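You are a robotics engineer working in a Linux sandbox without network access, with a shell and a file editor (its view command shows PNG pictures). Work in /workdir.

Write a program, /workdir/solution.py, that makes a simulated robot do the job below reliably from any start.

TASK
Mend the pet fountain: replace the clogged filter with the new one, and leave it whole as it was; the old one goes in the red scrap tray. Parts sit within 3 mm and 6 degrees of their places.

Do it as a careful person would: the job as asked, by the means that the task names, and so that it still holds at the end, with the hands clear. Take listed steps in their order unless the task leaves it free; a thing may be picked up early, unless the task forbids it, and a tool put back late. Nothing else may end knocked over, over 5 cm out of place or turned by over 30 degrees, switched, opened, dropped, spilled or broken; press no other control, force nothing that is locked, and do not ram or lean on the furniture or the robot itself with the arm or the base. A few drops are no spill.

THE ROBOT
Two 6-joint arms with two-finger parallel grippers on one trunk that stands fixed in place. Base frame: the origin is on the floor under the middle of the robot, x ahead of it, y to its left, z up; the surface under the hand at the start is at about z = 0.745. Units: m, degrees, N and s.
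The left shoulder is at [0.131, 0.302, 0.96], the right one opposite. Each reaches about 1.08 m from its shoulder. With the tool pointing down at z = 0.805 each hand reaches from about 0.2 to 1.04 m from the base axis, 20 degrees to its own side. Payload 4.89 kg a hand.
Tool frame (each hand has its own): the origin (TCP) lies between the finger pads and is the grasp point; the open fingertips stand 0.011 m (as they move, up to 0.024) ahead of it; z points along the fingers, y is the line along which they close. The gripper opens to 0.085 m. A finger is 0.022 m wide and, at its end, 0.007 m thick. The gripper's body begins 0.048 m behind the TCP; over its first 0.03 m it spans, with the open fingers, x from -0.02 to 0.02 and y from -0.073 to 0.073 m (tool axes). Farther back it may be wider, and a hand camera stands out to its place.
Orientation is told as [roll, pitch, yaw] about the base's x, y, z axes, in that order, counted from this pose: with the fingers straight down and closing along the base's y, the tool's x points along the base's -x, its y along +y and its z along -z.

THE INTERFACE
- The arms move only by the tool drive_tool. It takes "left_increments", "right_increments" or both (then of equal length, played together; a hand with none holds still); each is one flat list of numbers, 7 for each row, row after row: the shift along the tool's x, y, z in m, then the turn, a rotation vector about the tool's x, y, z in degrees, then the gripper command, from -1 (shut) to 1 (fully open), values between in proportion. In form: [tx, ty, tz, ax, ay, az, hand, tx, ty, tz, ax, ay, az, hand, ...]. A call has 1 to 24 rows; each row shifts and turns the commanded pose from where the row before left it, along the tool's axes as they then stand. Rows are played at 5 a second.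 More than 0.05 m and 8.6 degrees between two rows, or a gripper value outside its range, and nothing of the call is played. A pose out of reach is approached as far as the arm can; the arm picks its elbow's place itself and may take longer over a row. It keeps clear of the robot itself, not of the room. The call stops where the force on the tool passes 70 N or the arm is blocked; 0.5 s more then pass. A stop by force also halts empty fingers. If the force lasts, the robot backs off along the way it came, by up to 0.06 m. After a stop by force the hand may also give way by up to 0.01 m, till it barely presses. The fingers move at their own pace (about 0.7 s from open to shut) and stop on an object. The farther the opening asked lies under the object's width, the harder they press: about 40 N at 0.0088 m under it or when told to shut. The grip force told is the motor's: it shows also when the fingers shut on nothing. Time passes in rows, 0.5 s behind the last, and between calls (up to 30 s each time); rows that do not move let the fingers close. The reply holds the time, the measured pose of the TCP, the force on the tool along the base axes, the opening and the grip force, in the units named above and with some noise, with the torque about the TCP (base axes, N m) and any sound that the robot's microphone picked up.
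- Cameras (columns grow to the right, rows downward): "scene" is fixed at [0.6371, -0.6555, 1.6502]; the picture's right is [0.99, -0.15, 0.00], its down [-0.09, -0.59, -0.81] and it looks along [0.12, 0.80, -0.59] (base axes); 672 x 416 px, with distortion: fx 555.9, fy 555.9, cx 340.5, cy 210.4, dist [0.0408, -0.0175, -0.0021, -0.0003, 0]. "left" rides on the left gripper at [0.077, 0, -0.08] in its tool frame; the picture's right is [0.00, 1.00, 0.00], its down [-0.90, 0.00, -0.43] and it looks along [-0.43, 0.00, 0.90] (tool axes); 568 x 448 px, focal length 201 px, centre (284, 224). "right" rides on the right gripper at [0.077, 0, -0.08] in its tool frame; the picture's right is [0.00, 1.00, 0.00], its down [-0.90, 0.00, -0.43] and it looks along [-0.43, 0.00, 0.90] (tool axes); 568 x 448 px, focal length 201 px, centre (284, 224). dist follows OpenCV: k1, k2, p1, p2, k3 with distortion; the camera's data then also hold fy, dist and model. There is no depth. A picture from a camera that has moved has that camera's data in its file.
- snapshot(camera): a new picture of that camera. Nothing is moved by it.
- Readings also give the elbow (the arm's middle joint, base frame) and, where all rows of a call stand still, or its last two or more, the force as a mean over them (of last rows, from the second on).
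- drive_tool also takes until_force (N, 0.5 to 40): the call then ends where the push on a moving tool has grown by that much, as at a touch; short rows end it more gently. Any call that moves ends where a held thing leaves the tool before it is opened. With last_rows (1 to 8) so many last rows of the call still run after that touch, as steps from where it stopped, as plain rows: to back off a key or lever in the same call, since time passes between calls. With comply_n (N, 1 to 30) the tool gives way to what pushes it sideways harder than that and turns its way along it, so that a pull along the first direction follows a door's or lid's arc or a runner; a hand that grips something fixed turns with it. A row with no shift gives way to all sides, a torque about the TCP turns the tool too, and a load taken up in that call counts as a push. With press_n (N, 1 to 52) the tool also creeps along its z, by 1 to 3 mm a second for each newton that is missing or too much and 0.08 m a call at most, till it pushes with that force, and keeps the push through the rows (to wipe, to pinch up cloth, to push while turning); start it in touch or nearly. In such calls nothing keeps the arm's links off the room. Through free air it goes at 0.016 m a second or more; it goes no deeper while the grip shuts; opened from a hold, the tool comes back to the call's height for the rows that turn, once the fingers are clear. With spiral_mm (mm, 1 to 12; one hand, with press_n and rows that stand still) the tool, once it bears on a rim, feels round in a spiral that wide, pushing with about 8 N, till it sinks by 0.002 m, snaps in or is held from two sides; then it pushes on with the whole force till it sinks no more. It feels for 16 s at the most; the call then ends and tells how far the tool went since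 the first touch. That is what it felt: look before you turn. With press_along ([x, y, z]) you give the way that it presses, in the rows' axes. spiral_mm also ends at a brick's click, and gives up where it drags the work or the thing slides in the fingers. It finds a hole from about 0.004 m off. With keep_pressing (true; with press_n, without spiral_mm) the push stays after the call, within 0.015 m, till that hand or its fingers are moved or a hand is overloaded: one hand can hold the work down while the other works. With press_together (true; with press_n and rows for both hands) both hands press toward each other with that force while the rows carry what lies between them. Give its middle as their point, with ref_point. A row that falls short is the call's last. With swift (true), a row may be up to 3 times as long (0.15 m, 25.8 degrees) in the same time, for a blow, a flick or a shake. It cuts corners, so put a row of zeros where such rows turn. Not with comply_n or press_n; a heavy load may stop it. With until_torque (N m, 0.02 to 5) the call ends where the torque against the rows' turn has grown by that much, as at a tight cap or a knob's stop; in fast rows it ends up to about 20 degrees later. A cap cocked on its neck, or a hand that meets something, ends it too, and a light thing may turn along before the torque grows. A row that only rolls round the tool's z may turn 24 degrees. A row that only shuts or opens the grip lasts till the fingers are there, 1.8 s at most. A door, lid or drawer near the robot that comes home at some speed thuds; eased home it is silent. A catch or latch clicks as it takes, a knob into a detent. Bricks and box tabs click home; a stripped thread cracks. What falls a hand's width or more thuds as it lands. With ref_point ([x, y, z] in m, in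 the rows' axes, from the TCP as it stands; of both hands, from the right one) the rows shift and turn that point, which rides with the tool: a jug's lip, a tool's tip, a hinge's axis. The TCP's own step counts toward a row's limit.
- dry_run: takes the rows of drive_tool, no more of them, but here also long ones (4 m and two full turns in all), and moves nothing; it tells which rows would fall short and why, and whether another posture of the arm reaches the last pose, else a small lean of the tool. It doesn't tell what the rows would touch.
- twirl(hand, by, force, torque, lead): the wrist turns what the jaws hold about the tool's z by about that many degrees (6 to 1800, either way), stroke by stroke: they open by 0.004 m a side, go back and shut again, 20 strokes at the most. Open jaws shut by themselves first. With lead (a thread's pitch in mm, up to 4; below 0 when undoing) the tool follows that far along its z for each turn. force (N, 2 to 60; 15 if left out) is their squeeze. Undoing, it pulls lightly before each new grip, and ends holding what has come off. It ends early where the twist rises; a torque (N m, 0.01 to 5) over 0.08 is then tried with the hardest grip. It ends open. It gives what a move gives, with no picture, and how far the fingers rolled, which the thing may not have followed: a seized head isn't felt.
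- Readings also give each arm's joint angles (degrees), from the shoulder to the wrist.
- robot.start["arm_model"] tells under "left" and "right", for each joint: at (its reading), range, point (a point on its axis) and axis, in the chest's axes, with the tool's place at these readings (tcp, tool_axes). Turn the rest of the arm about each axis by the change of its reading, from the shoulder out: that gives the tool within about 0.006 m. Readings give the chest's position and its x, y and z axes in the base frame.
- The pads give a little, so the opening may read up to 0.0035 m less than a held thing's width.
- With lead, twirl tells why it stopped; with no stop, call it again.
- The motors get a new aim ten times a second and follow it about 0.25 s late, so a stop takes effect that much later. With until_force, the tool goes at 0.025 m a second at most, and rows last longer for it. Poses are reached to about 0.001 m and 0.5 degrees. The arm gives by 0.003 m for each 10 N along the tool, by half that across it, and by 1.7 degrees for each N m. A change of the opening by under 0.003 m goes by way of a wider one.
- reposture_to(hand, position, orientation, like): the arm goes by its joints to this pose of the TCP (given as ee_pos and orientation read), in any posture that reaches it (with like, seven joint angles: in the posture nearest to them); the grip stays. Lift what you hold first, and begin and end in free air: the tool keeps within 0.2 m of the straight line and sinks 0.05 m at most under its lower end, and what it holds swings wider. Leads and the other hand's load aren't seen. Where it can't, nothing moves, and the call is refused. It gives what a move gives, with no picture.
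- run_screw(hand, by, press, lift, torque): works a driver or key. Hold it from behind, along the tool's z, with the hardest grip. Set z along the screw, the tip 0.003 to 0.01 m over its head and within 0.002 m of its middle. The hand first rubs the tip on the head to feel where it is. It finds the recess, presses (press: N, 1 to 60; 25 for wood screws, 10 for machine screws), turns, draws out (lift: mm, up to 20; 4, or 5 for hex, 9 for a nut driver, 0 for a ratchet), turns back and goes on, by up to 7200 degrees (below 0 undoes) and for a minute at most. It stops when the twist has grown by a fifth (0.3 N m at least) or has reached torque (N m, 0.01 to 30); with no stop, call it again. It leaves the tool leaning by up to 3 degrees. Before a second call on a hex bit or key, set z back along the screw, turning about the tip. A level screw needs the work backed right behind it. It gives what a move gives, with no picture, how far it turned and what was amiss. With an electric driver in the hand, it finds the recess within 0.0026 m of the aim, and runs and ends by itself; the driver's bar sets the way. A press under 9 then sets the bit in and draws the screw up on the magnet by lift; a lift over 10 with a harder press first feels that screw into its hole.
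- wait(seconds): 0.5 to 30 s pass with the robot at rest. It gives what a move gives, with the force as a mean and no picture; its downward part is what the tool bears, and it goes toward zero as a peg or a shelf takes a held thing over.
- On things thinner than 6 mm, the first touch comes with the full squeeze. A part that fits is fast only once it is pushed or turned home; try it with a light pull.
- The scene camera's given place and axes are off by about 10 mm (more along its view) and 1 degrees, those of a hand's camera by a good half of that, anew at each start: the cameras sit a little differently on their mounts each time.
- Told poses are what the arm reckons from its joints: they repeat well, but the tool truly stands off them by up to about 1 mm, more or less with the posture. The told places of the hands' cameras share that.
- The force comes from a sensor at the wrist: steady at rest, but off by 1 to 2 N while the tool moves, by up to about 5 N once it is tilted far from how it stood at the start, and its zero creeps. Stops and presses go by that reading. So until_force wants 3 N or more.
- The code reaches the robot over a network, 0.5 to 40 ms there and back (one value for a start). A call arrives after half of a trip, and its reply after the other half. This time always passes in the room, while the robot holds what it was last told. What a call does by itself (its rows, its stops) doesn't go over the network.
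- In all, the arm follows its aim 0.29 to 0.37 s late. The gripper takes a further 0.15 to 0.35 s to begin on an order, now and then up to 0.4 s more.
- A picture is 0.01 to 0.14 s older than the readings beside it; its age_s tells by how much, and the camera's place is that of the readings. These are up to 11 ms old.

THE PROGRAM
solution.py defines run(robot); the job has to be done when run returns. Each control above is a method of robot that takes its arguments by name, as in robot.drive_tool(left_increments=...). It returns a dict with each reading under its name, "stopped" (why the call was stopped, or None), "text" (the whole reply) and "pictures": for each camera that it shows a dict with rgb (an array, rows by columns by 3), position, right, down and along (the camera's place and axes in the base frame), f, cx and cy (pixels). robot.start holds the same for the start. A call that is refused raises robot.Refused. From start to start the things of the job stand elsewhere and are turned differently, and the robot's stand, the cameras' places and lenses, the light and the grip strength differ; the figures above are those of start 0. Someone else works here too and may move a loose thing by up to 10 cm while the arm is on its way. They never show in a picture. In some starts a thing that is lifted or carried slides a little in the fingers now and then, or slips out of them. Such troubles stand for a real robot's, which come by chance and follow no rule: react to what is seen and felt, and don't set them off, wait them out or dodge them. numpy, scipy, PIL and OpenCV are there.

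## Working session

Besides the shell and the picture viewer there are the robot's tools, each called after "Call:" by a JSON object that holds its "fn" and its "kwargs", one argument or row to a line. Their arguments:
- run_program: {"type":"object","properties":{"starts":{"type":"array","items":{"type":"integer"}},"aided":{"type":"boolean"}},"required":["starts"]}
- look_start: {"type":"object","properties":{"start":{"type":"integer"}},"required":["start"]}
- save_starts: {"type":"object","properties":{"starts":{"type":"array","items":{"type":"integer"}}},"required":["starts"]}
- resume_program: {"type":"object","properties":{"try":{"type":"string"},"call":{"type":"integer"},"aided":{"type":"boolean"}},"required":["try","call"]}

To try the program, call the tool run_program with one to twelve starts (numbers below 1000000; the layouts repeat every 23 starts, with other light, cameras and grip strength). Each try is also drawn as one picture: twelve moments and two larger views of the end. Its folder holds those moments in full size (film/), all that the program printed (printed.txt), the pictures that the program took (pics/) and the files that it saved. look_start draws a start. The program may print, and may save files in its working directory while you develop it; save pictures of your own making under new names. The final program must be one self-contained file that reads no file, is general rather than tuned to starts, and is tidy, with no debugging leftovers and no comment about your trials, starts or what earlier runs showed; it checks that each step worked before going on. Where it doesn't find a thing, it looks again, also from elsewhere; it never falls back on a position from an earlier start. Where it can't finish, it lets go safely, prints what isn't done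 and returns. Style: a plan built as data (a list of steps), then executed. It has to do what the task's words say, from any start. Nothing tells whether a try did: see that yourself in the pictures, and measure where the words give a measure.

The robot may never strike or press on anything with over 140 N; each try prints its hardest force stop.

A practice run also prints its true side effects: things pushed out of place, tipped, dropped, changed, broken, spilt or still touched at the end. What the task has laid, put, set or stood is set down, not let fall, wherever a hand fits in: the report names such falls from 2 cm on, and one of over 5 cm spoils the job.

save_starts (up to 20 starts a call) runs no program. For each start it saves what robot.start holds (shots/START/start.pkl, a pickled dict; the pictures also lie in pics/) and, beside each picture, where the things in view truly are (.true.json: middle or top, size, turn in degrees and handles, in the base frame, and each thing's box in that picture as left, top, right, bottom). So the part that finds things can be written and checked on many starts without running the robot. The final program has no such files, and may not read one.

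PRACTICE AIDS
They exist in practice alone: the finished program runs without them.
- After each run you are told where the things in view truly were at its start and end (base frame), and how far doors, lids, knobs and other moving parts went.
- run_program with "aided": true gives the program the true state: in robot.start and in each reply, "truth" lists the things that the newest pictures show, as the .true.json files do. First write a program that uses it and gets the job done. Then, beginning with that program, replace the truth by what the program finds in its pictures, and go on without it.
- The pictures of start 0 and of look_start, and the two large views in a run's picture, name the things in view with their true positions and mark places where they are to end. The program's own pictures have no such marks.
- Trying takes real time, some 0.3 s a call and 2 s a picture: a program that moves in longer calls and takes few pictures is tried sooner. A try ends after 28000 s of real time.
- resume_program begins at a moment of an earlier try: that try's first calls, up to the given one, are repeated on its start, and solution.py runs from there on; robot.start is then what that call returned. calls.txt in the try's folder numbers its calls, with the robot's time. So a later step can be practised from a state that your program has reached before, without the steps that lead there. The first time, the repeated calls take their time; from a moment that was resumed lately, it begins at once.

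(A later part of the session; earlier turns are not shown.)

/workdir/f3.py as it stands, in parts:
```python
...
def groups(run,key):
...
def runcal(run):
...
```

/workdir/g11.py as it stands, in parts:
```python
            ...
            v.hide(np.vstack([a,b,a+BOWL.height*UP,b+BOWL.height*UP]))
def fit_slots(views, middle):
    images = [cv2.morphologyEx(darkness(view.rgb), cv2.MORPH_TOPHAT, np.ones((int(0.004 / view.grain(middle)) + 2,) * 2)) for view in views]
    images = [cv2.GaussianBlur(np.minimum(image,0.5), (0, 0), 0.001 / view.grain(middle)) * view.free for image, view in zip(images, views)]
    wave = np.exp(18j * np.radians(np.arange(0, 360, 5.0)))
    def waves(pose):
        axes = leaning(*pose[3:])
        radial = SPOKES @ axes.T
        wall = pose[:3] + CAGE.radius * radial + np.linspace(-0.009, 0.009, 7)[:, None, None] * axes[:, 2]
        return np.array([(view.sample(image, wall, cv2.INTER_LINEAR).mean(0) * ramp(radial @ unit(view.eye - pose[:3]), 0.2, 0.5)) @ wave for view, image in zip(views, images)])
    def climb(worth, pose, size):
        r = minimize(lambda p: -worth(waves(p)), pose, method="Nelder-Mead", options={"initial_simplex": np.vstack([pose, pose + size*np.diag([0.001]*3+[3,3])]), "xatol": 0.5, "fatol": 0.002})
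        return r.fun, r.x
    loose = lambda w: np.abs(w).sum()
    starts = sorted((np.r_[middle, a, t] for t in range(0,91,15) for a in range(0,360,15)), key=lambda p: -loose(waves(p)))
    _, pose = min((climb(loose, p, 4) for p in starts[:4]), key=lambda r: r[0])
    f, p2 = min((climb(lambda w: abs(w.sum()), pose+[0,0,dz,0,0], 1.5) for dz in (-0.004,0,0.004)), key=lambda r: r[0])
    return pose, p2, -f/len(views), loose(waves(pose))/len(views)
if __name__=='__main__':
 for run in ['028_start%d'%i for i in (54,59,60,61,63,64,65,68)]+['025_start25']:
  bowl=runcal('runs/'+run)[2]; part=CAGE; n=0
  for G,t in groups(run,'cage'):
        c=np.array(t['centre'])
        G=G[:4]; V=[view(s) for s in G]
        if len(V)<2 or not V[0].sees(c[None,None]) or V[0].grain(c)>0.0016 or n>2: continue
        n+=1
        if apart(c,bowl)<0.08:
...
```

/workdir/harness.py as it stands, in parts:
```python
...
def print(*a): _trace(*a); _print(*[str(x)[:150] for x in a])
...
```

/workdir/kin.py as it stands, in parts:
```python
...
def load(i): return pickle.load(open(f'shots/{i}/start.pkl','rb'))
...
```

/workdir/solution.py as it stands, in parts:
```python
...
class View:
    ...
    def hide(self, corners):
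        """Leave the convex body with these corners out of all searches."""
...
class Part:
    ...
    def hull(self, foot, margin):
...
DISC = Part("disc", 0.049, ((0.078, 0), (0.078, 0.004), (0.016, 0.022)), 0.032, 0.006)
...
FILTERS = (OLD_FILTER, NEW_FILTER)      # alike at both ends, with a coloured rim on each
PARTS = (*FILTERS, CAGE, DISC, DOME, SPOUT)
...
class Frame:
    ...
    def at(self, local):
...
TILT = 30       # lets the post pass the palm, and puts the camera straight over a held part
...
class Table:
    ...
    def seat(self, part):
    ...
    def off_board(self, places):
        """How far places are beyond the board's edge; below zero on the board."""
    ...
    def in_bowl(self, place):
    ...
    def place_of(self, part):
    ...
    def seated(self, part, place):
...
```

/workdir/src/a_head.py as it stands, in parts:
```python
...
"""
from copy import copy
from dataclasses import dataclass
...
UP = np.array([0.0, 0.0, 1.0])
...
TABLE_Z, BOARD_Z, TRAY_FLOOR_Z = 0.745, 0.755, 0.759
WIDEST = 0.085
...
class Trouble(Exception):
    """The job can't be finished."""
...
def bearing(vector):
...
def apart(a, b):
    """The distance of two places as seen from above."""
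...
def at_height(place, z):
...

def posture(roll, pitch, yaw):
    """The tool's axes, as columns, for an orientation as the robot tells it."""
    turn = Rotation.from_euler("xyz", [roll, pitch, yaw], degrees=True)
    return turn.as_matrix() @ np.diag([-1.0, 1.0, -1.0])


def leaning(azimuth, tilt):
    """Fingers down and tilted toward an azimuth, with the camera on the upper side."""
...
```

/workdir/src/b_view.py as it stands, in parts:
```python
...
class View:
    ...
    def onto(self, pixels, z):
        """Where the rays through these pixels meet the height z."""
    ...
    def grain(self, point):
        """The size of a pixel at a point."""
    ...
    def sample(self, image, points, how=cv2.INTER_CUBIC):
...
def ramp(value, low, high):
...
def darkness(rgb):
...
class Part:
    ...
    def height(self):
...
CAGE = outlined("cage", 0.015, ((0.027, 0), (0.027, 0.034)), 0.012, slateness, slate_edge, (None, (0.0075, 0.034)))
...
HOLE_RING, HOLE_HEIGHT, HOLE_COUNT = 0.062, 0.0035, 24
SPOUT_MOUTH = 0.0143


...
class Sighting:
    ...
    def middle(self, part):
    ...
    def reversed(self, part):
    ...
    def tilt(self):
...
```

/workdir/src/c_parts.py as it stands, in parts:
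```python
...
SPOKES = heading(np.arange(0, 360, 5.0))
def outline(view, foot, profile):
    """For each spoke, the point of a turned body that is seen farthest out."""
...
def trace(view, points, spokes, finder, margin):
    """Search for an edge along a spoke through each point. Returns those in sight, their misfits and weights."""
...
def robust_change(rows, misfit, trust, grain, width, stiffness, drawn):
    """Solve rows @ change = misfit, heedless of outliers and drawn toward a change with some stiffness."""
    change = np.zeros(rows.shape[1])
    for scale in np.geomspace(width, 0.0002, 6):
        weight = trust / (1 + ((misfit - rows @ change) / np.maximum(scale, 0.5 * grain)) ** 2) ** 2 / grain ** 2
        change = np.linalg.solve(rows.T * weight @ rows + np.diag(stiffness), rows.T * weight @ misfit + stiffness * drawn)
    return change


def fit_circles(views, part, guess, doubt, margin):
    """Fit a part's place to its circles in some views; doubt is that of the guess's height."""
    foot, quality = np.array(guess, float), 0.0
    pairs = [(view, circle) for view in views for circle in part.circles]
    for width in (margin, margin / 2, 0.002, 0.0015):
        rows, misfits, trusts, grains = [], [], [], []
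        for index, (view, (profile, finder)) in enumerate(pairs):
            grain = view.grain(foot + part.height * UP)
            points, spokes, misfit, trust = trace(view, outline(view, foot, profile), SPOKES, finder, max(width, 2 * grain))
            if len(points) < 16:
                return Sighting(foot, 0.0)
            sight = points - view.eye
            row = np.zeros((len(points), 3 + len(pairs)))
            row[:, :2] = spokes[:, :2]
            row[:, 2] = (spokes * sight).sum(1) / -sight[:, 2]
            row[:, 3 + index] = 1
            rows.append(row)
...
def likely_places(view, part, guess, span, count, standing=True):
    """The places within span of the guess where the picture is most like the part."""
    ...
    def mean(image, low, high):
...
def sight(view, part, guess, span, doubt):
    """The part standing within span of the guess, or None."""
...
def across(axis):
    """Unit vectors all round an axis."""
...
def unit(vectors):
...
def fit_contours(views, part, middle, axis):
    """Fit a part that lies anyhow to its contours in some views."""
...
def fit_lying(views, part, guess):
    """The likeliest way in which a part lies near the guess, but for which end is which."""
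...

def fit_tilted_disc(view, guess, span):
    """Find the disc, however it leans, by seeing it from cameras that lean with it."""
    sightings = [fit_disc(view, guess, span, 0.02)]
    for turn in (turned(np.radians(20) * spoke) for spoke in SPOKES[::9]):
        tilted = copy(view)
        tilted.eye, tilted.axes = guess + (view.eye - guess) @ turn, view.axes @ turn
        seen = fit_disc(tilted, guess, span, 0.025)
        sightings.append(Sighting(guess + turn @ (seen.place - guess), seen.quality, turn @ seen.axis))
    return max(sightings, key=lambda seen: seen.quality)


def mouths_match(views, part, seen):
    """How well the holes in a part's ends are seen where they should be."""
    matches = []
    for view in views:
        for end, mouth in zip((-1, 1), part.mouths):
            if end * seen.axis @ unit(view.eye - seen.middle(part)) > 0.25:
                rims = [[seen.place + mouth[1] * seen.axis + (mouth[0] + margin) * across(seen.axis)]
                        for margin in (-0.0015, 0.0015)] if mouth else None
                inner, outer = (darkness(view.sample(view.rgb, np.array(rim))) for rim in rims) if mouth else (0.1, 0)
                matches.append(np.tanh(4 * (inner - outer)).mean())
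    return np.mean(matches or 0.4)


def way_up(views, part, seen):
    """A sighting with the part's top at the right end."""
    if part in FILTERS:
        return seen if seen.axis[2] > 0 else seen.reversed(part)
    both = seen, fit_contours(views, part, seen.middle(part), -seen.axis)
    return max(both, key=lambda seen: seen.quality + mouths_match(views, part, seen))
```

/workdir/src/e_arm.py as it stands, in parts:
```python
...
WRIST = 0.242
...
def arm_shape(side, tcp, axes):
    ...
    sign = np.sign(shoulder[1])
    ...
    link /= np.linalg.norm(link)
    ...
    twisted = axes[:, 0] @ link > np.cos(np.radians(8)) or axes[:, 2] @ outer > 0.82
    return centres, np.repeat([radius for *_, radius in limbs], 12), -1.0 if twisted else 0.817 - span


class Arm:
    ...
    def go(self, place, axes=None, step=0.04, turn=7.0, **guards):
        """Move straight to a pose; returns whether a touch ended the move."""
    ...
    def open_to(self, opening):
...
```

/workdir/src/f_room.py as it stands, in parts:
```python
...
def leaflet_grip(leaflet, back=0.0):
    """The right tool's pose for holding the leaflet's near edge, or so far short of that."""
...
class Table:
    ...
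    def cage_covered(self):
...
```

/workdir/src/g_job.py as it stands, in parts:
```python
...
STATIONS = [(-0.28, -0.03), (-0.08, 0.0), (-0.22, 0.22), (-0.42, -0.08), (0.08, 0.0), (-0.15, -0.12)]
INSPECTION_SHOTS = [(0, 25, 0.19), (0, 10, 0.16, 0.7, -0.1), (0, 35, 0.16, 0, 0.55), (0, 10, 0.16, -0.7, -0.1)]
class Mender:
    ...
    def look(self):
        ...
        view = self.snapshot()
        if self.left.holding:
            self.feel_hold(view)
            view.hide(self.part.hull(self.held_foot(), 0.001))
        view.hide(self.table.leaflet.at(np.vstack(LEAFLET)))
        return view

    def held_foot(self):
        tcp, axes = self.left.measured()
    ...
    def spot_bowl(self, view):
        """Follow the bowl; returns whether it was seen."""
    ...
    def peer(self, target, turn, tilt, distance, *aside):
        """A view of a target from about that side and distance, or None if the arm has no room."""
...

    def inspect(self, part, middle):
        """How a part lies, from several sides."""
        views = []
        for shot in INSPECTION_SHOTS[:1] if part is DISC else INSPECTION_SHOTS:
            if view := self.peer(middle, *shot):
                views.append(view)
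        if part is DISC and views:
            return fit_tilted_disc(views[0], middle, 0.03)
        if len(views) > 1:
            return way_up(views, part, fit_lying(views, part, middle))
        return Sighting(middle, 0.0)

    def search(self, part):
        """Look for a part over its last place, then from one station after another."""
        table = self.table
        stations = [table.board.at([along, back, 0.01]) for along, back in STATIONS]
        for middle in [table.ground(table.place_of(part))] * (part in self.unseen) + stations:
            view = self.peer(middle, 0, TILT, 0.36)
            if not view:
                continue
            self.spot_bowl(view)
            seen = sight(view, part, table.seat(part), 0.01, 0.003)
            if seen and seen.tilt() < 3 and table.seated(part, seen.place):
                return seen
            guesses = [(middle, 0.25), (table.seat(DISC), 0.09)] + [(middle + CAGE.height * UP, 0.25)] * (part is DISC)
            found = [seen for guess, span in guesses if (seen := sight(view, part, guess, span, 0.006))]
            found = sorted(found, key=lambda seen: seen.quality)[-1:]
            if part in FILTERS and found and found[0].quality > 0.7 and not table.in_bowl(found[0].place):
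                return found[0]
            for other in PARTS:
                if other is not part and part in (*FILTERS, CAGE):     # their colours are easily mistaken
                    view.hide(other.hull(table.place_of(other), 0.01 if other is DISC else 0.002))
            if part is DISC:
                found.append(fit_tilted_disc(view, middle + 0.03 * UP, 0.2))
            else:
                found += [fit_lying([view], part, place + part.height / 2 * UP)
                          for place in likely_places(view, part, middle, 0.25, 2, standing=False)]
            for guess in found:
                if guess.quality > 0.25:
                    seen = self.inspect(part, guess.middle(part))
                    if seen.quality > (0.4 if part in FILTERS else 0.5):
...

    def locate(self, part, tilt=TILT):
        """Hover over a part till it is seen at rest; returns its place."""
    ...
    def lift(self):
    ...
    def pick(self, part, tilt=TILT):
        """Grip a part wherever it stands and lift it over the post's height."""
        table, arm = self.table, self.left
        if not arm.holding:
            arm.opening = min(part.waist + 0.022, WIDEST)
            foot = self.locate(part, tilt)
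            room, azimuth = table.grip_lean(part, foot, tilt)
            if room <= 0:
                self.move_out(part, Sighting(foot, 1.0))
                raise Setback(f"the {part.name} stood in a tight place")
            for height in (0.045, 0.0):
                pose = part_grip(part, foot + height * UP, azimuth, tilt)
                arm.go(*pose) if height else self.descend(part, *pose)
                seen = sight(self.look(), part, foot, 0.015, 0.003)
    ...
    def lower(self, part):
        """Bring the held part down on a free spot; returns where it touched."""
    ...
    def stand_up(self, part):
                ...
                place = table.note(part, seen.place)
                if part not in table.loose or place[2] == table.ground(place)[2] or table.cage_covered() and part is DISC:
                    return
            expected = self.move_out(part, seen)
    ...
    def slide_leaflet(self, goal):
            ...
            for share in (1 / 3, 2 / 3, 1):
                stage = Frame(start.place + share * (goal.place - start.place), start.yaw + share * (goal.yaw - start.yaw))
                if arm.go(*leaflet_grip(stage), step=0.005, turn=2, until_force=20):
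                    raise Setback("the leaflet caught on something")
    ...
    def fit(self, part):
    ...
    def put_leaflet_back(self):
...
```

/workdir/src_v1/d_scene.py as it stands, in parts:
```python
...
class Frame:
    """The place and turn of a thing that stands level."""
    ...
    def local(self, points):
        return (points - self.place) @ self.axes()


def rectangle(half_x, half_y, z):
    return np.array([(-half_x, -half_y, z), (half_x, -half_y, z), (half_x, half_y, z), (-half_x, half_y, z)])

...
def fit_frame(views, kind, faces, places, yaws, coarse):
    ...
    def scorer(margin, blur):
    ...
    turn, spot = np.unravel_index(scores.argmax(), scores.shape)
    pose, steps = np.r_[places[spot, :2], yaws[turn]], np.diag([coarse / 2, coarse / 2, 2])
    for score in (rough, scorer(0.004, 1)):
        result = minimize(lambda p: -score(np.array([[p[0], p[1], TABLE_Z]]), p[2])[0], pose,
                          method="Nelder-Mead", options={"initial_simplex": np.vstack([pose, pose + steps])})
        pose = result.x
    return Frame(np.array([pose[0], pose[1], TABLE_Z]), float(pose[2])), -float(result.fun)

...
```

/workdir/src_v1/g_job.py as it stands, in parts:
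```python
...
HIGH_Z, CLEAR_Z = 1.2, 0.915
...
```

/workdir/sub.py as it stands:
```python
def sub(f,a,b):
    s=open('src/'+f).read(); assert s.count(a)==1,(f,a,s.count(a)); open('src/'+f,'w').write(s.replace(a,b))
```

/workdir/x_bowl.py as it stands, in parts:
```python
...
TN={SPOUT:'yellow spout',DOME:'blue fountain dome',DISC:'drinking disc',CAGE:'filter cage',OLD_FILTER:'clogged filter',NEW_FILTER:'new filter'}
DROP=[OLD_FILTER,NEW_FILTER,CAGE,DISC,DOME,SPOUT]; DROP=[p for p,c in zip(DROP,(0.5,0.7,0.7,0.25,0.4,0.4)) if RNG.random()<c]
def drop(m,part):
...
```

```bash
cd /workdir && python - <<'E'
from sub import sub
sub('c_parts.py','''def fit_tilted_disc(''','''def fit_slots(views, middle):
    """How the cage lies near a place, by the slots in its wall, but for which end is which."""
    def slots(view):
        width = int(0.004 / view.grain(middle)) + 2
        lines = cv2.morphologyEx(darkness(view.rgb), cv2.MORPH_TOPHAT, np.ones((width, width)))
        return cv2.GaussianBlur(np.minimum(lines, 0.5), (0, 0), 0.001 / view.grain(middle)) * view.free

    def ripple(pose):
        axes, total = leaning(*pose[3:]), 0
        radial = SPOKES @ axes.T
        wall = pose[:3] + CAGE.radius * radial + np.linspace(-0.009, 0.009, 7)[:, None, None] * axes[:, 2]
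        for view, image in zip(views, images):
            facing = ramp(radial @ unit(view.eye - pose[:3]), 0.2, 0.5)
            total += abs(np.fft.fft(view.sample(image, wall, cv2.INTER_LINEAR).mean(0) * facing)[SLOT_COUNT])
        return total / len(views)

    images = [slots(view) for view in views]
    starts = [np.r_[middle, azimuth, tilt] for tilt in range(0, 91, 15) for azimuth in range(0, 360, 15)]
    fits = [climb(ripple, start, [0.004] * 3 + [12, 12]) for start in sorted(starts, key=ripple)[-4:]]
    pose, worth = max(fits, key=lambda fit: fit[1])
    axis = -leaning(*pose[3:])[:, 2]
    return Sighting(pose[:3] - CAGE.height / 2 * axis, min(worth, 1.0), axis)


def fit_tilted_disc(''')
sub('a_head.py','''def posture(roll''','''def climb(worth, start, steps):
    """The nearest peak of a function, and its height."""
    simplex = np.vstack([start, start + np.diag(steps)])
    result = minimize(lambda x: -worth(x), start, method="Nelder-Mead", options={"initial_simplex": simplex})
    return result.x, -float(result.fun)


def posture(roll''')
sub('b_view.py','SPOUT_MOUTH = 0.0143','SPOUT_MOUTH = 0.0143\nSLOT_COUNT = 18')
sub('d_scene.py','''    pose, steps = np.r_[places[spot, :2], yaws[turn]], np.diag([coarse / 2, coarse / 2, 2])
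    for score in (rough, scorer(0.004, 1)):
        result = minimize(lambda p: -score(np.array([[p[0], p[1], TABLE_Z]]), p[2])[0], pose,
                          method="Nelder-Mead", options={"initial_simplex": np.vstack([pose, pose + steps])})
        pose = result.x
    return Frame(np.array([pose[0], pose[1], TABLE_Z]), float(pose[2])), -float(result.fun)''','''    pose, steps = np.r_[places[spot, :2], yaws[turn]], [coarse / 2, coarse / 2, 2]
    for score in (rough, scorer(0.004, 1)):
        pose, worth = climb(lambda pose: score(at_height(pose, TABLE_Z)[None], pose[2])[0], pose, steps)
    return Frame(at_height(pose, TABLE_Z), float(pose[2])), worth''')
E
cat > g12.py <<'E'
from f3 import *
for run in ['028_start%d'%i for i in (54,59,60,61,63,64,65,68)]+['025_start25','027_start50','027_start52','027_start55','027_start57']:
  bowl=runcal('runs/'+run)[2]; part=CAGE; n=0
  for G,t in groups(run,'cage'):
    c=np.array(t['centre'])
    for G in [G[i:i+4] for i in range(0,min(len(G),12),4)]:
        V=[view(s) for s in G]
        if len(V)<2 or n>3: continue
        aim=V[0].onto(V[0].middle,c[2]); true=apart(aim,c)<0.03
        n+=1
        r=fit_lying(V,part,c+[0.005,-0.004,0] if true else aim); t0=time.time()
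        s=fit_slots(V,r.middle(part)); q=s.quality
        print(run[-2:],'T' if true else 'F',t['tilt'],round(bearing(bowl-c)),'| %3d %4d %s %.2f'%(r.tilt(),bearing(r.axis),((r.middle(part)-c)*1000).round(0),r.quality),'| %3d %4d %s %.2f'%(s.tilt(),bearing(s.axis),((s.middle(part)-c)*1000).round(0),q),'m %.2f %.2f'%(mouths_match(V,part,s),mouths_match(V,part,s.reversed(part))),'%.1fs'%(time.time()-t0))
E
python g12.py
```

```text
54 T 90 87 |  87  -91 [-0.  4.  2.] 0.41 |  90  -94 [1. 1. 1.] 1.00 m 0.38 0.10 0.2s
59 T 90 108 |   1  177 [ 4. -1. 11.] 0.37 |  88  106 [1. 0. 1.] 1.00 m 0.55 0.38 0.4s
59 F 90 108 |  65   90 [-132.   57.   -7.] 0.24 |  29   -2 [-134.   59.   -6.] 0.21 m -0.02 0.38 0.2s
59 F 90 108 |  57    8 [-423. -252.  -34.] 0.24 |  74  -51 [-422. -254.  -26.] 0.16 m 0.17 0.23 0.3s
59 F 90 108 |  65  125 [-334. -194.   58.] 0.23 |  37 -157 [-319. -214.   64.] 0.22 m 0.02 0.38 0.4s
60 T 75 67 |  62  120 [-1. -1.  8.] 0.51 |  71   47 [2. 1. 1.] 1.00 m 0.62 0.20 0.3s
61 T 72 8 |  64   23 [-4. -3.  2.] 0.41 |  72   29 [-1. -2. -2.] 1.00 m 0.50 0.24 0.3s
61 T 72 8 |  59   29 [-2. -6.  9.] 0.52 |  71   29 [-1. -2. -2.] 1.00 m 0.46 0.25 0.3s
61 F 72 8 |  59   28 [  2. -15.  11.] 0.46 |  71   28 [-1. -2. -2.] 1.00 m 0.61 0.17 0.3s
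61 T 70 16 |  61   27 [-3. -3.  3.] 0.40 |  70   29 [-1. -2. -2.] 1.00 m 0.50 0.24 0.3s
63 T 90 72 |  94 -116 [ 1.  2. -0.] 0.56 |  90   64 [-0.  2. -0.] 1.00 m 0.21 0.42 0.3s
63 T 0 27 |   1   97 [ 0.  1. -1.] 0.75 |   0  141 [ 0.  1. -1.] 1.00 m 1.00 0.38 0.3s
63 T 0 95 |   1  130 [ 0.  1. -2.] 0.87 |   0  156 [ 0.  1. -2.] 1.00 m 0.58 0.38 0.3s
63 T 0 27 |   1   65 [ 1.  1. -1.] 0.75 |   0  134 [ 0.  1. -1.] 1.00 m 1.00 0.38 0.3s
64 T 72 78 |  59  177 [-0.  1. 18.] 0.51 |  71   74 [ 0. -0.  1.] 1.00 m 0.79 0.38 0.4s
64 T 72 78 |  31 -177 [-3.  1. 15.] 0.53 |  70   75 [ 1. -0.  2.] 1.00 m 0.81 0.38 0.4s
64 T 72 78 |  28 -142 [-2.  1. 13.] 0.52 |  71   75 [-0. -1.  2.] 1.00 m 0.42 0.38 0.3s
64 T 72 78 |  27 -173 [-2.  1. 16.] 0.53 |  71   75 [-0. -1.  2.] 1.00 m 0.66 0.38 0.4s
65 T 0 25 |   2  -12 [ 1. -0.  0.] 0.73 |   0  128 [ 1. -0.  0.] 1.00 m 1.00 0.38 0.3s
65 T 73 39 |  66    6 [-0. -1.  3.] 0.53 |  72   11 [-0. -0.  1.] 1.00 m 0.62 0.25 0.3s
68 T 90 80 |  58   92 [-1.  7. 14.] 0.47 |  90   79 [-1. -1.  0.] 1.00 m 0.40 0.40 0.4s
68 T 90 80 |  31 -121 [-2.  6. 16.] 0.42 |  89 -100 [-1. -1.  1.] 1.00 m 0.06 0.43 0.4s
68 T 90 80 |  57   61 [-10.   7.  18.] 0.40 |  89   79 [-0. -0.  1.] 1.00 m 0.60 0.07 0.4s
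68 F 90 80 |  59 -170 [-378. -188.   -4.] 0.19 |  84  102 [-377. -190.   -6.] 0.14 m 0.14 0.35 0.3s
25 T 0 0 |   1 -127 [-0.  1. -2.] 0.81 |   0   60 [-1.  1. -1.] 0.94 m 1.00 0.38 0.2s
25 F 90 -1 |  93 -112 [ 71.  63. -18.] 0.33 |  61 -156 [ 73.  67. -19.] 0.41 m 0.28 0.38 0.3s
25 T 90 -1 |  88 -126 [-1. -1.  1.] 0.67 |  90   47 [0. 1. 1.] 1.00 m 0.38 0.80 0.3s
25 T 0 -1 |   1 -136 [-0.  0. -1.] 0.83 |   0  -37 [-0.  0. -0.] 0.93 m 1.00 0.38 0.2s
```

```bash
cd /workdir && cat > g13.py <<'E'
from vt import *
import glob
rows=[]
for r in sorted(glob.glob('runs/02[4-8]*')):
    try: L=pickle.load(open(r+'/log.pkl','rb'))
    except: continue
    for e in L:
        if e.get('side')=='left':
            p=np.array(e['reply']['left_ee_pos']); ax=posture(*e['reply']['left_orientation']); w=p-WRIST*ax[:,2]
            rows.append((apart(w,0),r[5:],e['n'],p.round(2),w.round(2),"body" in e['reply']['text'],e['tag'][-30:]))
rows.sort(key=lambda x:x[0])
for x in rows[:25]: print('%.3f'%x[0],*x[1:])
print([('%.3f'%x[0],x[3],x[4]) for x in rows if x[5]])
E
python g13.py
```

```text
0.165 028_start62 354 [ 0.3  -0.04  0.91] [0.16 0.01 1.11] False (new)/inspect(new)/peer/travel
0.166 028_start62 357 [ 0.3  -0.04  0.92] [0.17 0.01 1.11] False (new)/inspect(new)/peer/travel
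0.166 028_start62 355 [ 0.3  -0.04  0.81] [0.17 0.01 1.01] False (new)/inspect(new)/peer/travel
0.175 026_start36 245 [0.26 0.1  0.91] [0.12 0.13 1.11] False age)/inspect(cage)/peer/travel
0.176 026_start36 246 [0.26 0.1  0.82] [0.12 0.12 1.02] False age)/inspect(cage)/peer/travel
0.176 026_start36 248 [0.26 0.1  0.92] [0.12 0.12 1.11] False age)/inspect(cage)/peer/travel
0.199 028_start62 224 [0.24 0.16 0.9 ] [0.1  0.17 1.1 ] True (new)/inspect(new)/peer/travel
0.200 028_start62 225 [0.24 0.16 0.92] [0.1  0.17 1.11] False h(new)/search(new)/peer/travel
0.200 028_start62 223 [0.24 0.16 0.92] [0.1  0.17 1.11] False (new)/inspect(new)/peer/travel
0.203 028_start68 655 [0.26 0.15 0.92] [0.12 0.16 1.11] False age)/inspect(cage)/peer/travel
0.203 028_start68 353 [0.26 0.15 0.92] [0.12 0.16 1.11] False age)/inspect(cage)/peer/travel
0.204 028_start68 743 [0.26 0.15 0.91] [0.12 0.16 1.11] False age)/inspect(cage)/peer/travel
0.204 028_start68 744 [0.26 0.15 0.87] [0.12 0.16 1.07] True age)/inspect(cage)/peer/travel
0.204 028_start68 354 [0.26 0.15 0.87] [0.12 0.16 1.07] True age)/inspect(cage)/peer/travel
0.204 028_start68 355 [0.26 0.15 1.2 ] [0.12 0.17 1.4 ] False cage)/search(cage)/peer/travel
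0.204 028_start68 745 [0.26 0.15 0.91] [0.12 0.16 1.11] False withdraw
0.205 028_start68 656 [0.26 0.15 0.88] [0.12 0.17 1.07] True age)/inspect(cage)/peer/travel
0.205 028_start68 457 [0.26 0.15 0.92] [0.12 0.16 1.11] False age)/inspect(cage)/peer/travel
0.205 028_start68 458 [0.26 0.15 0.87] [0.12 0.16 1.07] True age)/inspect(cage)/peer/travel
0.205 028_start68 563 [0.26 0.15 1.2 ] [0.12 0.16 1.4 ] False cage)/search(cage)/peer/travel
0.205 028_start68 657 [0.26 0.15 1.2 ] [0.12 0.17 1.4 ] False cage)/search(cage)/peer/travel
0.206 028_start68 561 [0.26 0.15 0.92] [0.12 0.16 1.11] False age)/inspect(cage)/peer/travel
0.206 028_start68 459 [0.26 0.15 1.2 ] [0.12 0.17 1.4 ] False cage)/search(cage)/peer/travel
0.206 028_start68 562 [0.26 0.15 0.87] [0.12 0.17 1.07] True age)/inspect(cage)/peer/travel
0.207 028_start62 283 [0.34 0.03 0.92] [0.2  0.06 1.11] False (new)/inspect(new)/peer/travel
[('0.199', array([0.24, 0.16, 0.9 ]), array([0.1 , 0.17, 1.1 ])), ('0.204', array([0.26, 0.15, 0.87]), array([0.12, 0.16, 1.07])), ('0.204', array([0.26, 0.15, 0.87]), array([0.12, 0.16, 1.07])), ('0.205', array([0.26, 0.15, 0.88]), array([0.12, 0.17, 1.07])), ('0.205', array([0.26, 0.15, 0.87]), array([0.12, 0.16, 1.07])), ('0.206', array([0.26, 0.15, 0.87]), array([0.12, 0.17, 1.07])), ('0.488', array([0.59, 0.23, 0.92]), array([0.49, 0.04, 1.03])), ('0.625', array([0.69, 0.28, 0.92]), array([0.62, 0.07, 1.02])), ('0.723', array([ 0.83, -0.02,  0.93]), array([ 0.7 , -0.2 ,  1.03]))]
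```

```bash
cd /workdir && grep -n "robot's body" runs/02[4-8]*/trace.txt | grep -v "start6[28]" | cut -c1-420; cat >> g13.py <<'E'
print([('%.3f'%x[0],x[1],x[6]) for x in rows if 'inspect' not in x[6] and 'search' not in x[6]][:12])
E
python g13.py | tail -1
```

```text
runs/025_start25/trace.txt:737:679 1165.5 l flip(cage)/move_out(cage)/travel [0.5928, 0.2252, 0.9247] F [3.2, 0.5, -0.7] w 0.0541 37.1   !left hand out of reach, approached as far as the arm can: row 7 (row 7: the arm would meet the robot's body; short by 0.001 m and 5.0 degrees)
runs/025_start26/trace.txt:286:263 460.5 l recover(new)/stand_up(new)/move_out(new)/travel [0.6932, 0.2815, 0.9247] F [3.0, 3.0, -3.6] w 0.0448 25.5   !left hand out of reach, approached as far as the arm can: row 9 (row 9: the arm would meet the robot's body; short by 0.004 m and 4.0 degrees)
runs/025_start31/trace.txt:192:172 304.6 l flip(spout)/move_out(spout)/travel [0.8345, -0.024, 0.9272] F [-4.4, 1.4, -3.9] w 0.0345 31.3   !left hand out of reach, approached as far as the arm can: row 11 (row 11: the arm would meet the robot's body; short by 0.02 m and 5.0 degrees)
[('0.204', '028_start68', 'withdraw'), ('0.369', '028_start69', 'gged)/pick(clogged)/lift/carry'), ('0.369', '028_start69', 'logged)/grasp(clogged)/open_to'), ('0.370', '028_start69', 'd)/pick(clogged)/pick(clogged)'), ('0.370', '028_start69', 'pick(clogged)/descend(clogged)'), ('0.371', '028_start69', 'logged)/locate(clogged)/travel'), ('0.372', '028_start69', 'logged)/locate(clogged)/travel'), ('0.380', '028_start59', 'survey/overlook/travel'), ('0.380', '026_start38', 'survey/overlook/travel'), ('0.382', '028_start66', 'survey/overlook/travel'), ('0.382', '024_start23', 'survey/overlook/travel'), ('0.382', '026_start44', 'survey/overlook/travel')]
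```

```bash
cd /workdir && cp -r src src_bak_$(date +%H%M) && python - <<'E'
from sub import sub
# ---- fallen parts
s=open('src/c_parts.py').read()
i=s.index('def mouths_match')
s=s[:i]+'''def mouths_match(views, part, seen):
    """How well the holes in a part's ends are seen where they should be; an end without one is neutral."""
    def shade(view, radius, height):
        return darkness(view.sample(view.rgb, seen.place + height * seen.axis + radius * across(seen.axis)[None]))

    def match(view, radius, height):
        return np.tanh(4 * (shade(view, radius - 0.0015, height) - shade(view, radius + 0.0015, height))).mean()

    neutral = 0.38
    matches = [match(view, *mouth) if mouth else neutral for view in views for end, mouth in zip((-1, 1), part.mouths)
               if end * seen.axis @ unit(view.eye - seen.middle(part)) > 0.25]
    return np.mean(matches or neutral)


def fit_fallen(views, part, guess):
    """How a part lies near the guess, with its top at the right end."""
    seen = fit_lying(views, part, guess)
    if part in FILTERS:
        return seen if seen.axis[2] > 0 else seen.reversed(part)
    if part is CAGE:
        seen = fit_slots(views, seen.middle(part))
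    other = seen.reversed(part) if part is CAGE else fit_contours(views, part, seen.middle(part), -seen.axis)
    return max(seen, other, key=lambda seen: seen.quality + mouths_match(views, part, seen))


def fallen_guesses(view, part, middle):
    """Where a part may be lying round a place, as far as one view tells."""
    if part is DISC:
        return [fit_tilted_disc(view, middle + 0.03 * UP, 0.2)]
    places = likely_places(view, part, middle, 0.25, 2, standing=False)
    return [fit_lying([view], part, place + part.height / 2 * UP) for place in places]

'''
open('src/c_parts.py','w').write(s)
sub('c_parts.py','min(worth, 1.0)','min(worth / 1.3, 1.0)')
sub('e_arm.py','''    return centres, np.repeat([radius for *_, radius in limbs], 12), -1.0 if twisted else 0.817 - span''','''    spare = -1.0 if twisted else min(0.817 - span, np.hypot(*wrist[:2]) - 0.3)
    return centres, np.repeat([radius for *_, radius in limbs], 12), spare''')
s=open('src/g_job.py').read()
a=s.index('    def inspect('); b=s.index('    def locate(')
s=s[:a]+'''    def inspect(self, part, middle):
        """How a part lies near a place, seen from several sides; None if it isn't there."""
        shots = INSPECTION_SHOTS[:1] if part is DISC else INSPECTION_SHOTS
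        views = [view for shot in shots if (view := self.peer(middle, *shot))]
        if len(views) < min(len(shots), 2):
            return None
        seen = fit_tilted_disc(views[0], middle, 0.03) if part is DISC else fit_fallen(views, part, middle)
        enough = 0.5 if part not in FILTERS else 0.3 if self.table.in_bowl(seen.place) else 0.4
        return seen if seen.quality > enough else None

    def scan(self, view, part, middle):
        """The part if it is in its seat or round the middle of a view, else None."""
        table = self.table
        seen = sight(view, part, table.seat(part), 0.01, 0.003)
        if seen and seen.tilt() < 3 and table.seated(part, seen.place):
            return seen
        regions = [(middle, 0.25), (table.seat(DISC), 0.09)]
        if part is DISC:
            regions.append((middle + CAGE.height * UP, 0.25))
        standing = [seen for region in regions if (seen := sight(view, part, *region, 0.006))]
        guesses = sorted(standing, key=lambda seen: seen.quality)[-1:]
        for seen in guesses:
            ground = table.ground(seen.place)
            grounded = abs(seen.place[2] - ground[2]) < 0.007 and not table.in_bowl(ground)
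            if part in FILTERS and grounded and seen.quality > 0.7:
                return Sighting(ground, seen.quality)
        if part in (*FILTERS, CAGE):        # their colours are easily mistaken
            for other in set(PARTS) - {part}:
                view.hide(other.hull(table.place_of(other), 0.01 if other is DISC else 0.002))
        for guess in guesses + fallen_guesses(view, part, middle):
            if guess.quality > 0.25 and (seen := self.inspect(part, guess.middle(part))):
                return seen
        return None

    def search(self, part):
        """Look for a part over its last place, then from one station after another."""
        table = self.table
        places = [table.board.at([along, back, 0.01]) for along, back in STATIONS]
        if part in self.unseen:
            places.insert(0, table.ground(table.place_of(part)))
        for place in places:
            if view := self.peer(place, 0, TILT, 0.36):
                self.spot_bowl(view)
                if seen := self.scan(view, part, place):
                    return seen
        raise Trouble(f"the {part.name} isn't to be found")

'''+s[b:]
open('src/g_job.py','w').write(s)
sub('g_job.py','''        if self.left.holding:
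            self.lift()
            self.lower(self.part)
            self.left.open_to(WIDEST)
        self.left.go(at_height(self.left.place, max(self.left.place[2], CLEAR_Z)))
        if self.table and all(self.table.ground(place)[2] == BOARD_Z for place in self.table.loose.values()):
            self.put_leaflet_back()''','''        table, arm = self.table, self.left
        with suppress(Trouble, Setback):
            if arm.holding:
                self.lift()
                self.lower(self.part)
        if arm.holding:
            arm.go(at_height(arm.place, TABLE_Z), step=0.005, until_force=3)
            arm.open_to(arm.opening + 0.03)
        arm.go(at_height(arm.place, max(arm.place[2], CLEAR_Z)))
        if self.leaflet_home and all(table.off_board(place) < 0 for place in table.loose.values()):
            self.put_leaflet_back()''')
sub('a_head.py','from copy import copy','from contextlib import suppress\nfrom copy import copy')
E
./build.sh; awk 'length>120 {print FILENAME": "FNR": "length}' src/*.py; python -m pyflakes solution.py 2>&1 | head
```

```text
1760 solution.py
src/c_parts.py: 39: 123
src/c_parts.py: 51: 124
src/g_job.py: 315: 122
src/g_job.py: 347: 123
python3.13: No module named pyflakes
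```

```bash
cd /workdir && python - <<'E'
from sub import sub
sub('c_parts.py','''        change = np.linalg.solve(rows.T * weight @ rows + np.diag(stiffness), rows.T * weight @ misfit + stiffness * drawn)''','''        weighted = rows.T * weight
        change = np.linalg.solve(weighted @ rows + np.diag(stiffness), weighted @ misfit + stiffness * drawn)''')
sub('c_parts.py','''            points, spokes, misfit, trust = trace(view, outline(view, foot, profile), SPOKES, finder, max(width, 2 * grain))''','''            circle = outline(view, foot, profile)
            points, spokes, misfit, trust = trace(view, circle, SPOKES, finder, max(width, 2 * grain))''')
sub('g_job.py','''                if part not in table.loose or place[2] == table.ground(place)[2] or table.cage_covered() and part is DISC:
                    return''','''                on_cage = part is DISC and table.cage_covered()
                if part not in table.loose or place[2] == table.ground(place)[2] or on_cage:
                    return''')
sub('g_job.py','''                stage = Frame(start.place + share * (goal.place - start.place), start.yaw + share * (goal.yaw - start.yaw))
                if arm.go(*leaflet_grip(stage), step=0.005, turn=2, until_force=20):''','''                if arm.go(*leaflet_grip(start.toward(goal, share)), step=0.005, turn=2, until_force=20):''')
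sub('d_scene.py','''        return (points - self.place) @ self.axes()
''','''        return (points - self.place) @ self.axes()

    def toward(self, goal, share):
        return Frame(self.place + share * (goal.place - self.place), self.yaw + share * (goal.yaw - self.yaw))
''')
E
sed -i 's/(0.5,0.7,0.7,0.25,0.4,0.4)/(0.25,0.3,1.0,0.25,0.2,0.2)/' x_bowl.py; ./build.sh dev x_bowl.py
```

```text
1846 solution.py
```

Call:
{"fn": "run_program", "kwargs": {
  "starts": [70,71,72,73,74,75,76,77],
  "aided": true
}}

```text
start 70: the program ran to its end; ended at 408 s after 280 calls; force stops 0; side effects: none; picture: runs/029_start70/film.png
truly, at the start (base frame, m): new filter middle [0.717, 0.045, 0.764], turned 49.0 degrees; drinking disc middle [0.884, 0.233, 0.815], turned 45.0 degrees; blue fountain dome middle [0.884, 0.233, 0.837], turned 45.0 degrees; yellow spout middle [0.884, 0.233, 0.86], turned 45.0 degrees; pet scrap top [1.085, 0.414, 0.759], turned 45.0 degrees
truly, at the end (base frame, m): drinking disc middle [0.884, 0.234, 0.815], turned 35.0 degrees; blue fountain dome middle [0.883, 0.233, 0.837], turned 47.0 degrees; yellow spout middle [0.884, 0.233, 0.86], turned 46.0 degrees; clogged filter middle [1.069, 0.4, 0.768], turned -13.0 degrees; pet scrap top [1.085, 0.414, 0.759], turned 45.0 degrees
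Again: lay the clogged filter in the scrap tray, as INJECT.
Again: fit the new filter, as INJECT.
The fountain is whole, with the new filter; the clogged one lies in the scrap tray.

start 71: the program ran to its end; ended at 350 s after 237 calls; force stops 0; side effects: none; picture: runs/029_start71/film.png
truly, at the start (base frame, m): new filter middle [0.695, 0.111, 0.764], turned 45.0 degrees; drinking disc middle [0.884, 0.233, 0.815], turned 45.0 degrees; blue fountain dome middle [0.884, 0.233, 0.837], turned 45.0 degrees; yellow spout middle [0.884, 0.233, 0.86], turned 45.0 degrees; pet scrap top [1.085, 0.414, 0.759], turned 45.0 degrees
truly, at the end (base frame, m): drinking disc middle [0.884, 0.233, 0.815], turned 44.0 degrees; blue fountain dome middle [0.883, 0.233, 0.837], turned 43.0 degrees; yellow spout middle [0.883, 0.233, 0.86], turned 47.0 degrees; clogged filter middle [1.068, 0.4, 0.768], turned 46.0 degrees; pet scrap top [1.084, 0.415, 0.759], turned 45.0 degrees
Again: lay the clogged filter in the scrap tray, as it slipped out of the fingers.
The fountain is whole, with the new filter; the clogged one lies in the scrap tray.

start 72: the program ran to its end; ended at 392 s after 263 calls; force stops 0; side effects: none; picture: runs/029_start72/film.png
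truly, at the start (base frame, m): new filter middle [0.668, 0.024, 0.764], turned -165.0 degrees; drinking disc middle [0.884, 0.233, 0.815], turned 45.0 degrees; blue fountain dome middle [0.884, 0.233, 0.837], turned 45.0 degrees; yellow spout middle [0.884, 0.233, 0.86], turned 45.0 degrees; pet scrap top [1.085, 0.414, 0.759], turned 45.0 degrees; pet fountain leaflet middle [0.684, 0.499, 0.878], turned 51.0 degrees
truly, at the end (base frame, m): drinking disc middle [0.884, 0.234, 0.815], turned 35.0 degrees; blue fountain dome middle [0.884, 0.233, 0.837], turned 44.0 degrees; yellow spout middle [0.884, 0.233, 0.86], turned -136.0 degrees; clogged filter middle [1.068, 0.4, 0.768], turned 50.0 degrees; pet scrap top [1.084, 0.414, 0.759], turned 45.0 degrees
Again: push the spout home, as INJECT.
The fountain is whole, with the new filter; the clogged one lies in the scrap tray.

start 73: the program ran to its end; ended at 474 s after 315 calls; force stops 0; side effects: none; picture: runs/029_start73/film.png
truly, at the start (base frame, m): new filter middle [0.701, 0.063, 0.764], turned 31.0 degrees; drinking disc middle [0.884, 0.234, 0.815], turned 45.0 degrees; blue fountain dome middle [0.884, 0.234, 0.837], turned 45.0 degrees; yellow spout middle [0.884, 0.234, 0.86], turned 45.0 degrees; pet scrap top [1.085, 0.414, 0.759], turned 45.0 degrees
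truly, at the end (base frame, m): filter cage middle [0.884, 0.233, 0.787], turned 81.0 degrees; drinking disc middle [0.944, 0.103, 0.799], turned 50.0 degrees; blue fountain dome middle [0.803, 0.091, 0.766], turned 30.0 degrees; clogged filter middle [1.069, 0.4, 0.768], turned 50.0 degrees; pet scrap top [1.085, 0.415, 0.759], turned 45.0 degrees
Again: fit the new filter, as INJECT.
Again: fit the cage, as INJECT.
Again: fit the disc, as INJECT.
Stopped, as the hand can't get at the disc. Not done: fit the disc; fit the dome; push the spout home; put the leaflet back.

start 74: the program ran to its end; ended at 419 s after 274 calls; force stops 0; side effects: pet plate on the floor; picture: runs/029_start74/film.png
truly, at the start (base frame, m): new filter middle [0.778, -0.073, 0.764], turned -173.0 degrees; drinking disc middle [0.884, 0.234, 0.815], turned 45.0 degrees; blue fountain dome middle [0.884, 0.234, 0.837], turned 45.0 degrees; yellow spout middle [0.884, 0.234, 0.86], turned 45.0 degrees; pet scrap top [1.085, 0.414, 0.759], turned 45.0 degrees
truly, at the end (base frame, m): filter cage middle [0.883, 0.234, 0.787], turned -34.0 degrees; drinking disc middle [0.932, -0.188, 0.011], turned -120.0 degrees; blue fountain dome middle [0.842, 0.075, 0.766], turned 31.0 degrees; yellow spout middle [0.94, 0.086, 0.763], turned 51.0 degrees; clogged filter middle [1.07, 0.399, 0.768], turned 50.0 degrees; pet scrap top [1.085, 0.414, 0.759], turned 45.0 degrees
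Again: fit the cage, as INJECT.
Again: fit the disc, as INJECT.
Stopped, as the disc isn't to be found. Not done: fit the disc; fit the dome; push the spout home; put the leaflet back.

start 75: the program ran to its end; ended at 308 s after 204 calls; force stops 0; side effects: none; picture: runs/029_start75/film.png
truly, at the start (base frame, m): new filter middle [0.766, 0.063, 0.764], turned 59.0 degrees; drinking disc middle [0.884, 0.233, 0.815], turned 45.0 degrees; blue fountain dome middle [0.884, 0.233, 0.837], turned 45.0 degrees; yellow spout middle [0.884, 0.233, 0.86], turned 45.0 degrees; pet scrap top [1.085, 0.414, 0.759], turned 45.0 degrees
truly, at the end (base frame, m): drinking disc middle [0.884, 0.234, 0.815], turned 35.0 degrees; blue fountain dome middle [0.884, 0.233, 0.837], turned 44.0 degrees; yellow spout middle [0.884, 0.233, 0.86], turned 45.0 degrees; clogged filter middle [1.068, 0.4, 0.768], turned 50.0 degrees; pet scrap top [1.084, 0.415, 0.759], turned 45.0 degrees
The fountain is whole, with the new filter; the clogged one lies in the scrap tray.

start 76: the program ran to its end; ended at 390 s after 251 calls; force stops 0; side effects: none; picture: runs/029_start76/film.png
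truly, at the start (base frame, m): new filter middle [0.703, 0.042, 0.764], turned 131.0 degrees; drinking disc middle [0.884, 0.233, 0.815], turned 45.0 degrees; blue fountain dome middle [0.884, 0.233, 0.837], turned 45.0 degrees; yellow spout middle [0.884, 0.233, 0.86], turned 45.0 degrees; pet scrap top [1.085, 0.414, 0.759], turned 45.0 degrees
truly, at the end (base frame, m): drinking disc middle [0.884, 0.234, 0.815], turned 35.0 degrees; blue fountain dome middle [0.884, 0.233, 0.837], turned 47.0 degrees; yellow spout middle [0.884, 0.233, 0.86], turned 46.0 degrees; clogged filter middle [1.069, 0.4, 0.768], turned 50.0 degrees; pet scrap top [1.084, 0.415, 0.759], turned 45.0 degrees
Again: fit the new filter, as INJECT.
The fountain is whole, with the new filter; the clogged one lies in the scrap tray.

start 77: the program ran to its end; ended at 499 s after 333 calls; force stops 0; side effects: none; picture: runs/029_start77/film.png
truly, at the start (base frame, m): new filter middle [0.789, -0.129, 0.764], turned 132.0 degrees; drinking disc middle [0.919, 0.198, 0.815], turned 45.0 degrees; blue fountain dome middle [0.919, 0.198, 0.837], turned 45.0 degrees; yellow spout middle [0.919, 0.198, 0.86], turned 45.0 degrees; pet scrap top [1.121, 0.378, 0.759], turned 45.0 degrees
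truly, at the end (base frame, m): drinking disc middle [0.92, 0.198, 0.815], turned 57.0 degrees; blue fountain dome middle [0.919, 0.197, 0.837], turned 45.0 degrees; yellow spout middle [0.919, 0.198, 0.86], turned 43.0 degrees; clogged filter middle [1.101, 0.363, 0.768], turned 78.0 degrees; pet scrap top [1.118, 0.379, 0.759], turned 44.0 degrees
Again: lay the clogged filter in the scrap tray, as INJECT.
Again: fit the new filter, as INJECT.
The fountain is whole, with the new filter; the clogged one lies in the scrap tray.
```

```bash
cd /workdir; grep -h -B3 "slipped out of the fingers" runs/*/trace.txt | grep -v "^--" | grep "left the tool\|Again" | sed 's/array//g' | cut -c1-210; grep -l "slipped out of the fingers" runs/*/trace.txt; ls -d runs/02[3-9]* | wc -l
```

```text
 70 101.0 l take_off(dome)/lower(dome)/carry [0.7335, 0.3413, 0.7819] F [0.3, -0.9, 0.9] w 0.0483 0.1  stopped in row 6 (left hand): the held thing left the tool; the comman !heard: thud
Again: take off the dome, as it slipped out of the fingers.
 96 166.6 l flip(new)/stand_up(new)/move_out(new)/travel [0.6983, 0.1691, 0.931] F [2.0, 0.8, -3.1] w 0.0373 0.0  stopped in row 6 (left hand): the held thing left the tool; the comman !heard: thud
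Again: f, as it slipped out of the fingers.
235 412.9 l flip(new)/stand_up(new)/move_out(new)/travel [0.6844, 0.2833, 0.9249] F [1.6, 1.3, -2.7] w 0.0364 0.0  stopped in row 4 (left hand): the held thing left the tool; the comman
Again: f, as it slipped out of the fingers.
292 475.0 l flip(spout)/search(spout)/search(spout)/peer/travel [0.7089, -0.0468, 1.0045] F [-1.7, 1.2, -1.0] w 0.0267 0.1  stopped in row 3 (left hand): the held thing left the tool; the comman !heard: thud, t
Again: f, as it slipped out of the fingers.
116 170.0 l fit(new)/pick(new)/lift/carry [0.725, -0.0659, 0.9006] F [-0.6, -0.8, 0.0] w 0.0364 0.0  stopped in row 9 (left hand): the held thing left the tool; the comman
Again: fit the new filter, as it slipped out of the fingers.
 87 132.5 l take_off(disc)/pick(disc)/pick(disc)/lift/carry [0.9164, 0.1939, 0.9182] F [0.1, 1.6, 1.3] w 0.0228 0.0  stopped in row 7 (left hand): the held thing left the tool; the comman
Again: take off the disc, as it slipped out of the fingers.
Again: fit the cage, as it slipped out of the fingers.
107 164.1 l scrap(clogged)/carry [1.0668, 0.398, 0.8276] F [0.6, -0.7, -0.5] w 0.0403 0.0  stopped in row 6 (left hand): the held thing left the tool; the comman
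Again: lay the clogged filter in the scrap tray, as it slipped out of the fingers.
runs/024_start34/trace.txt
runs/025_start26/trace.txt
runs/025_start31/trace.txt
runs/026_start35/trace.txt
runs/028_start54/trace.txt
runs/028_start65/trace.txt
runs/029_start71/trace.txt
66
```

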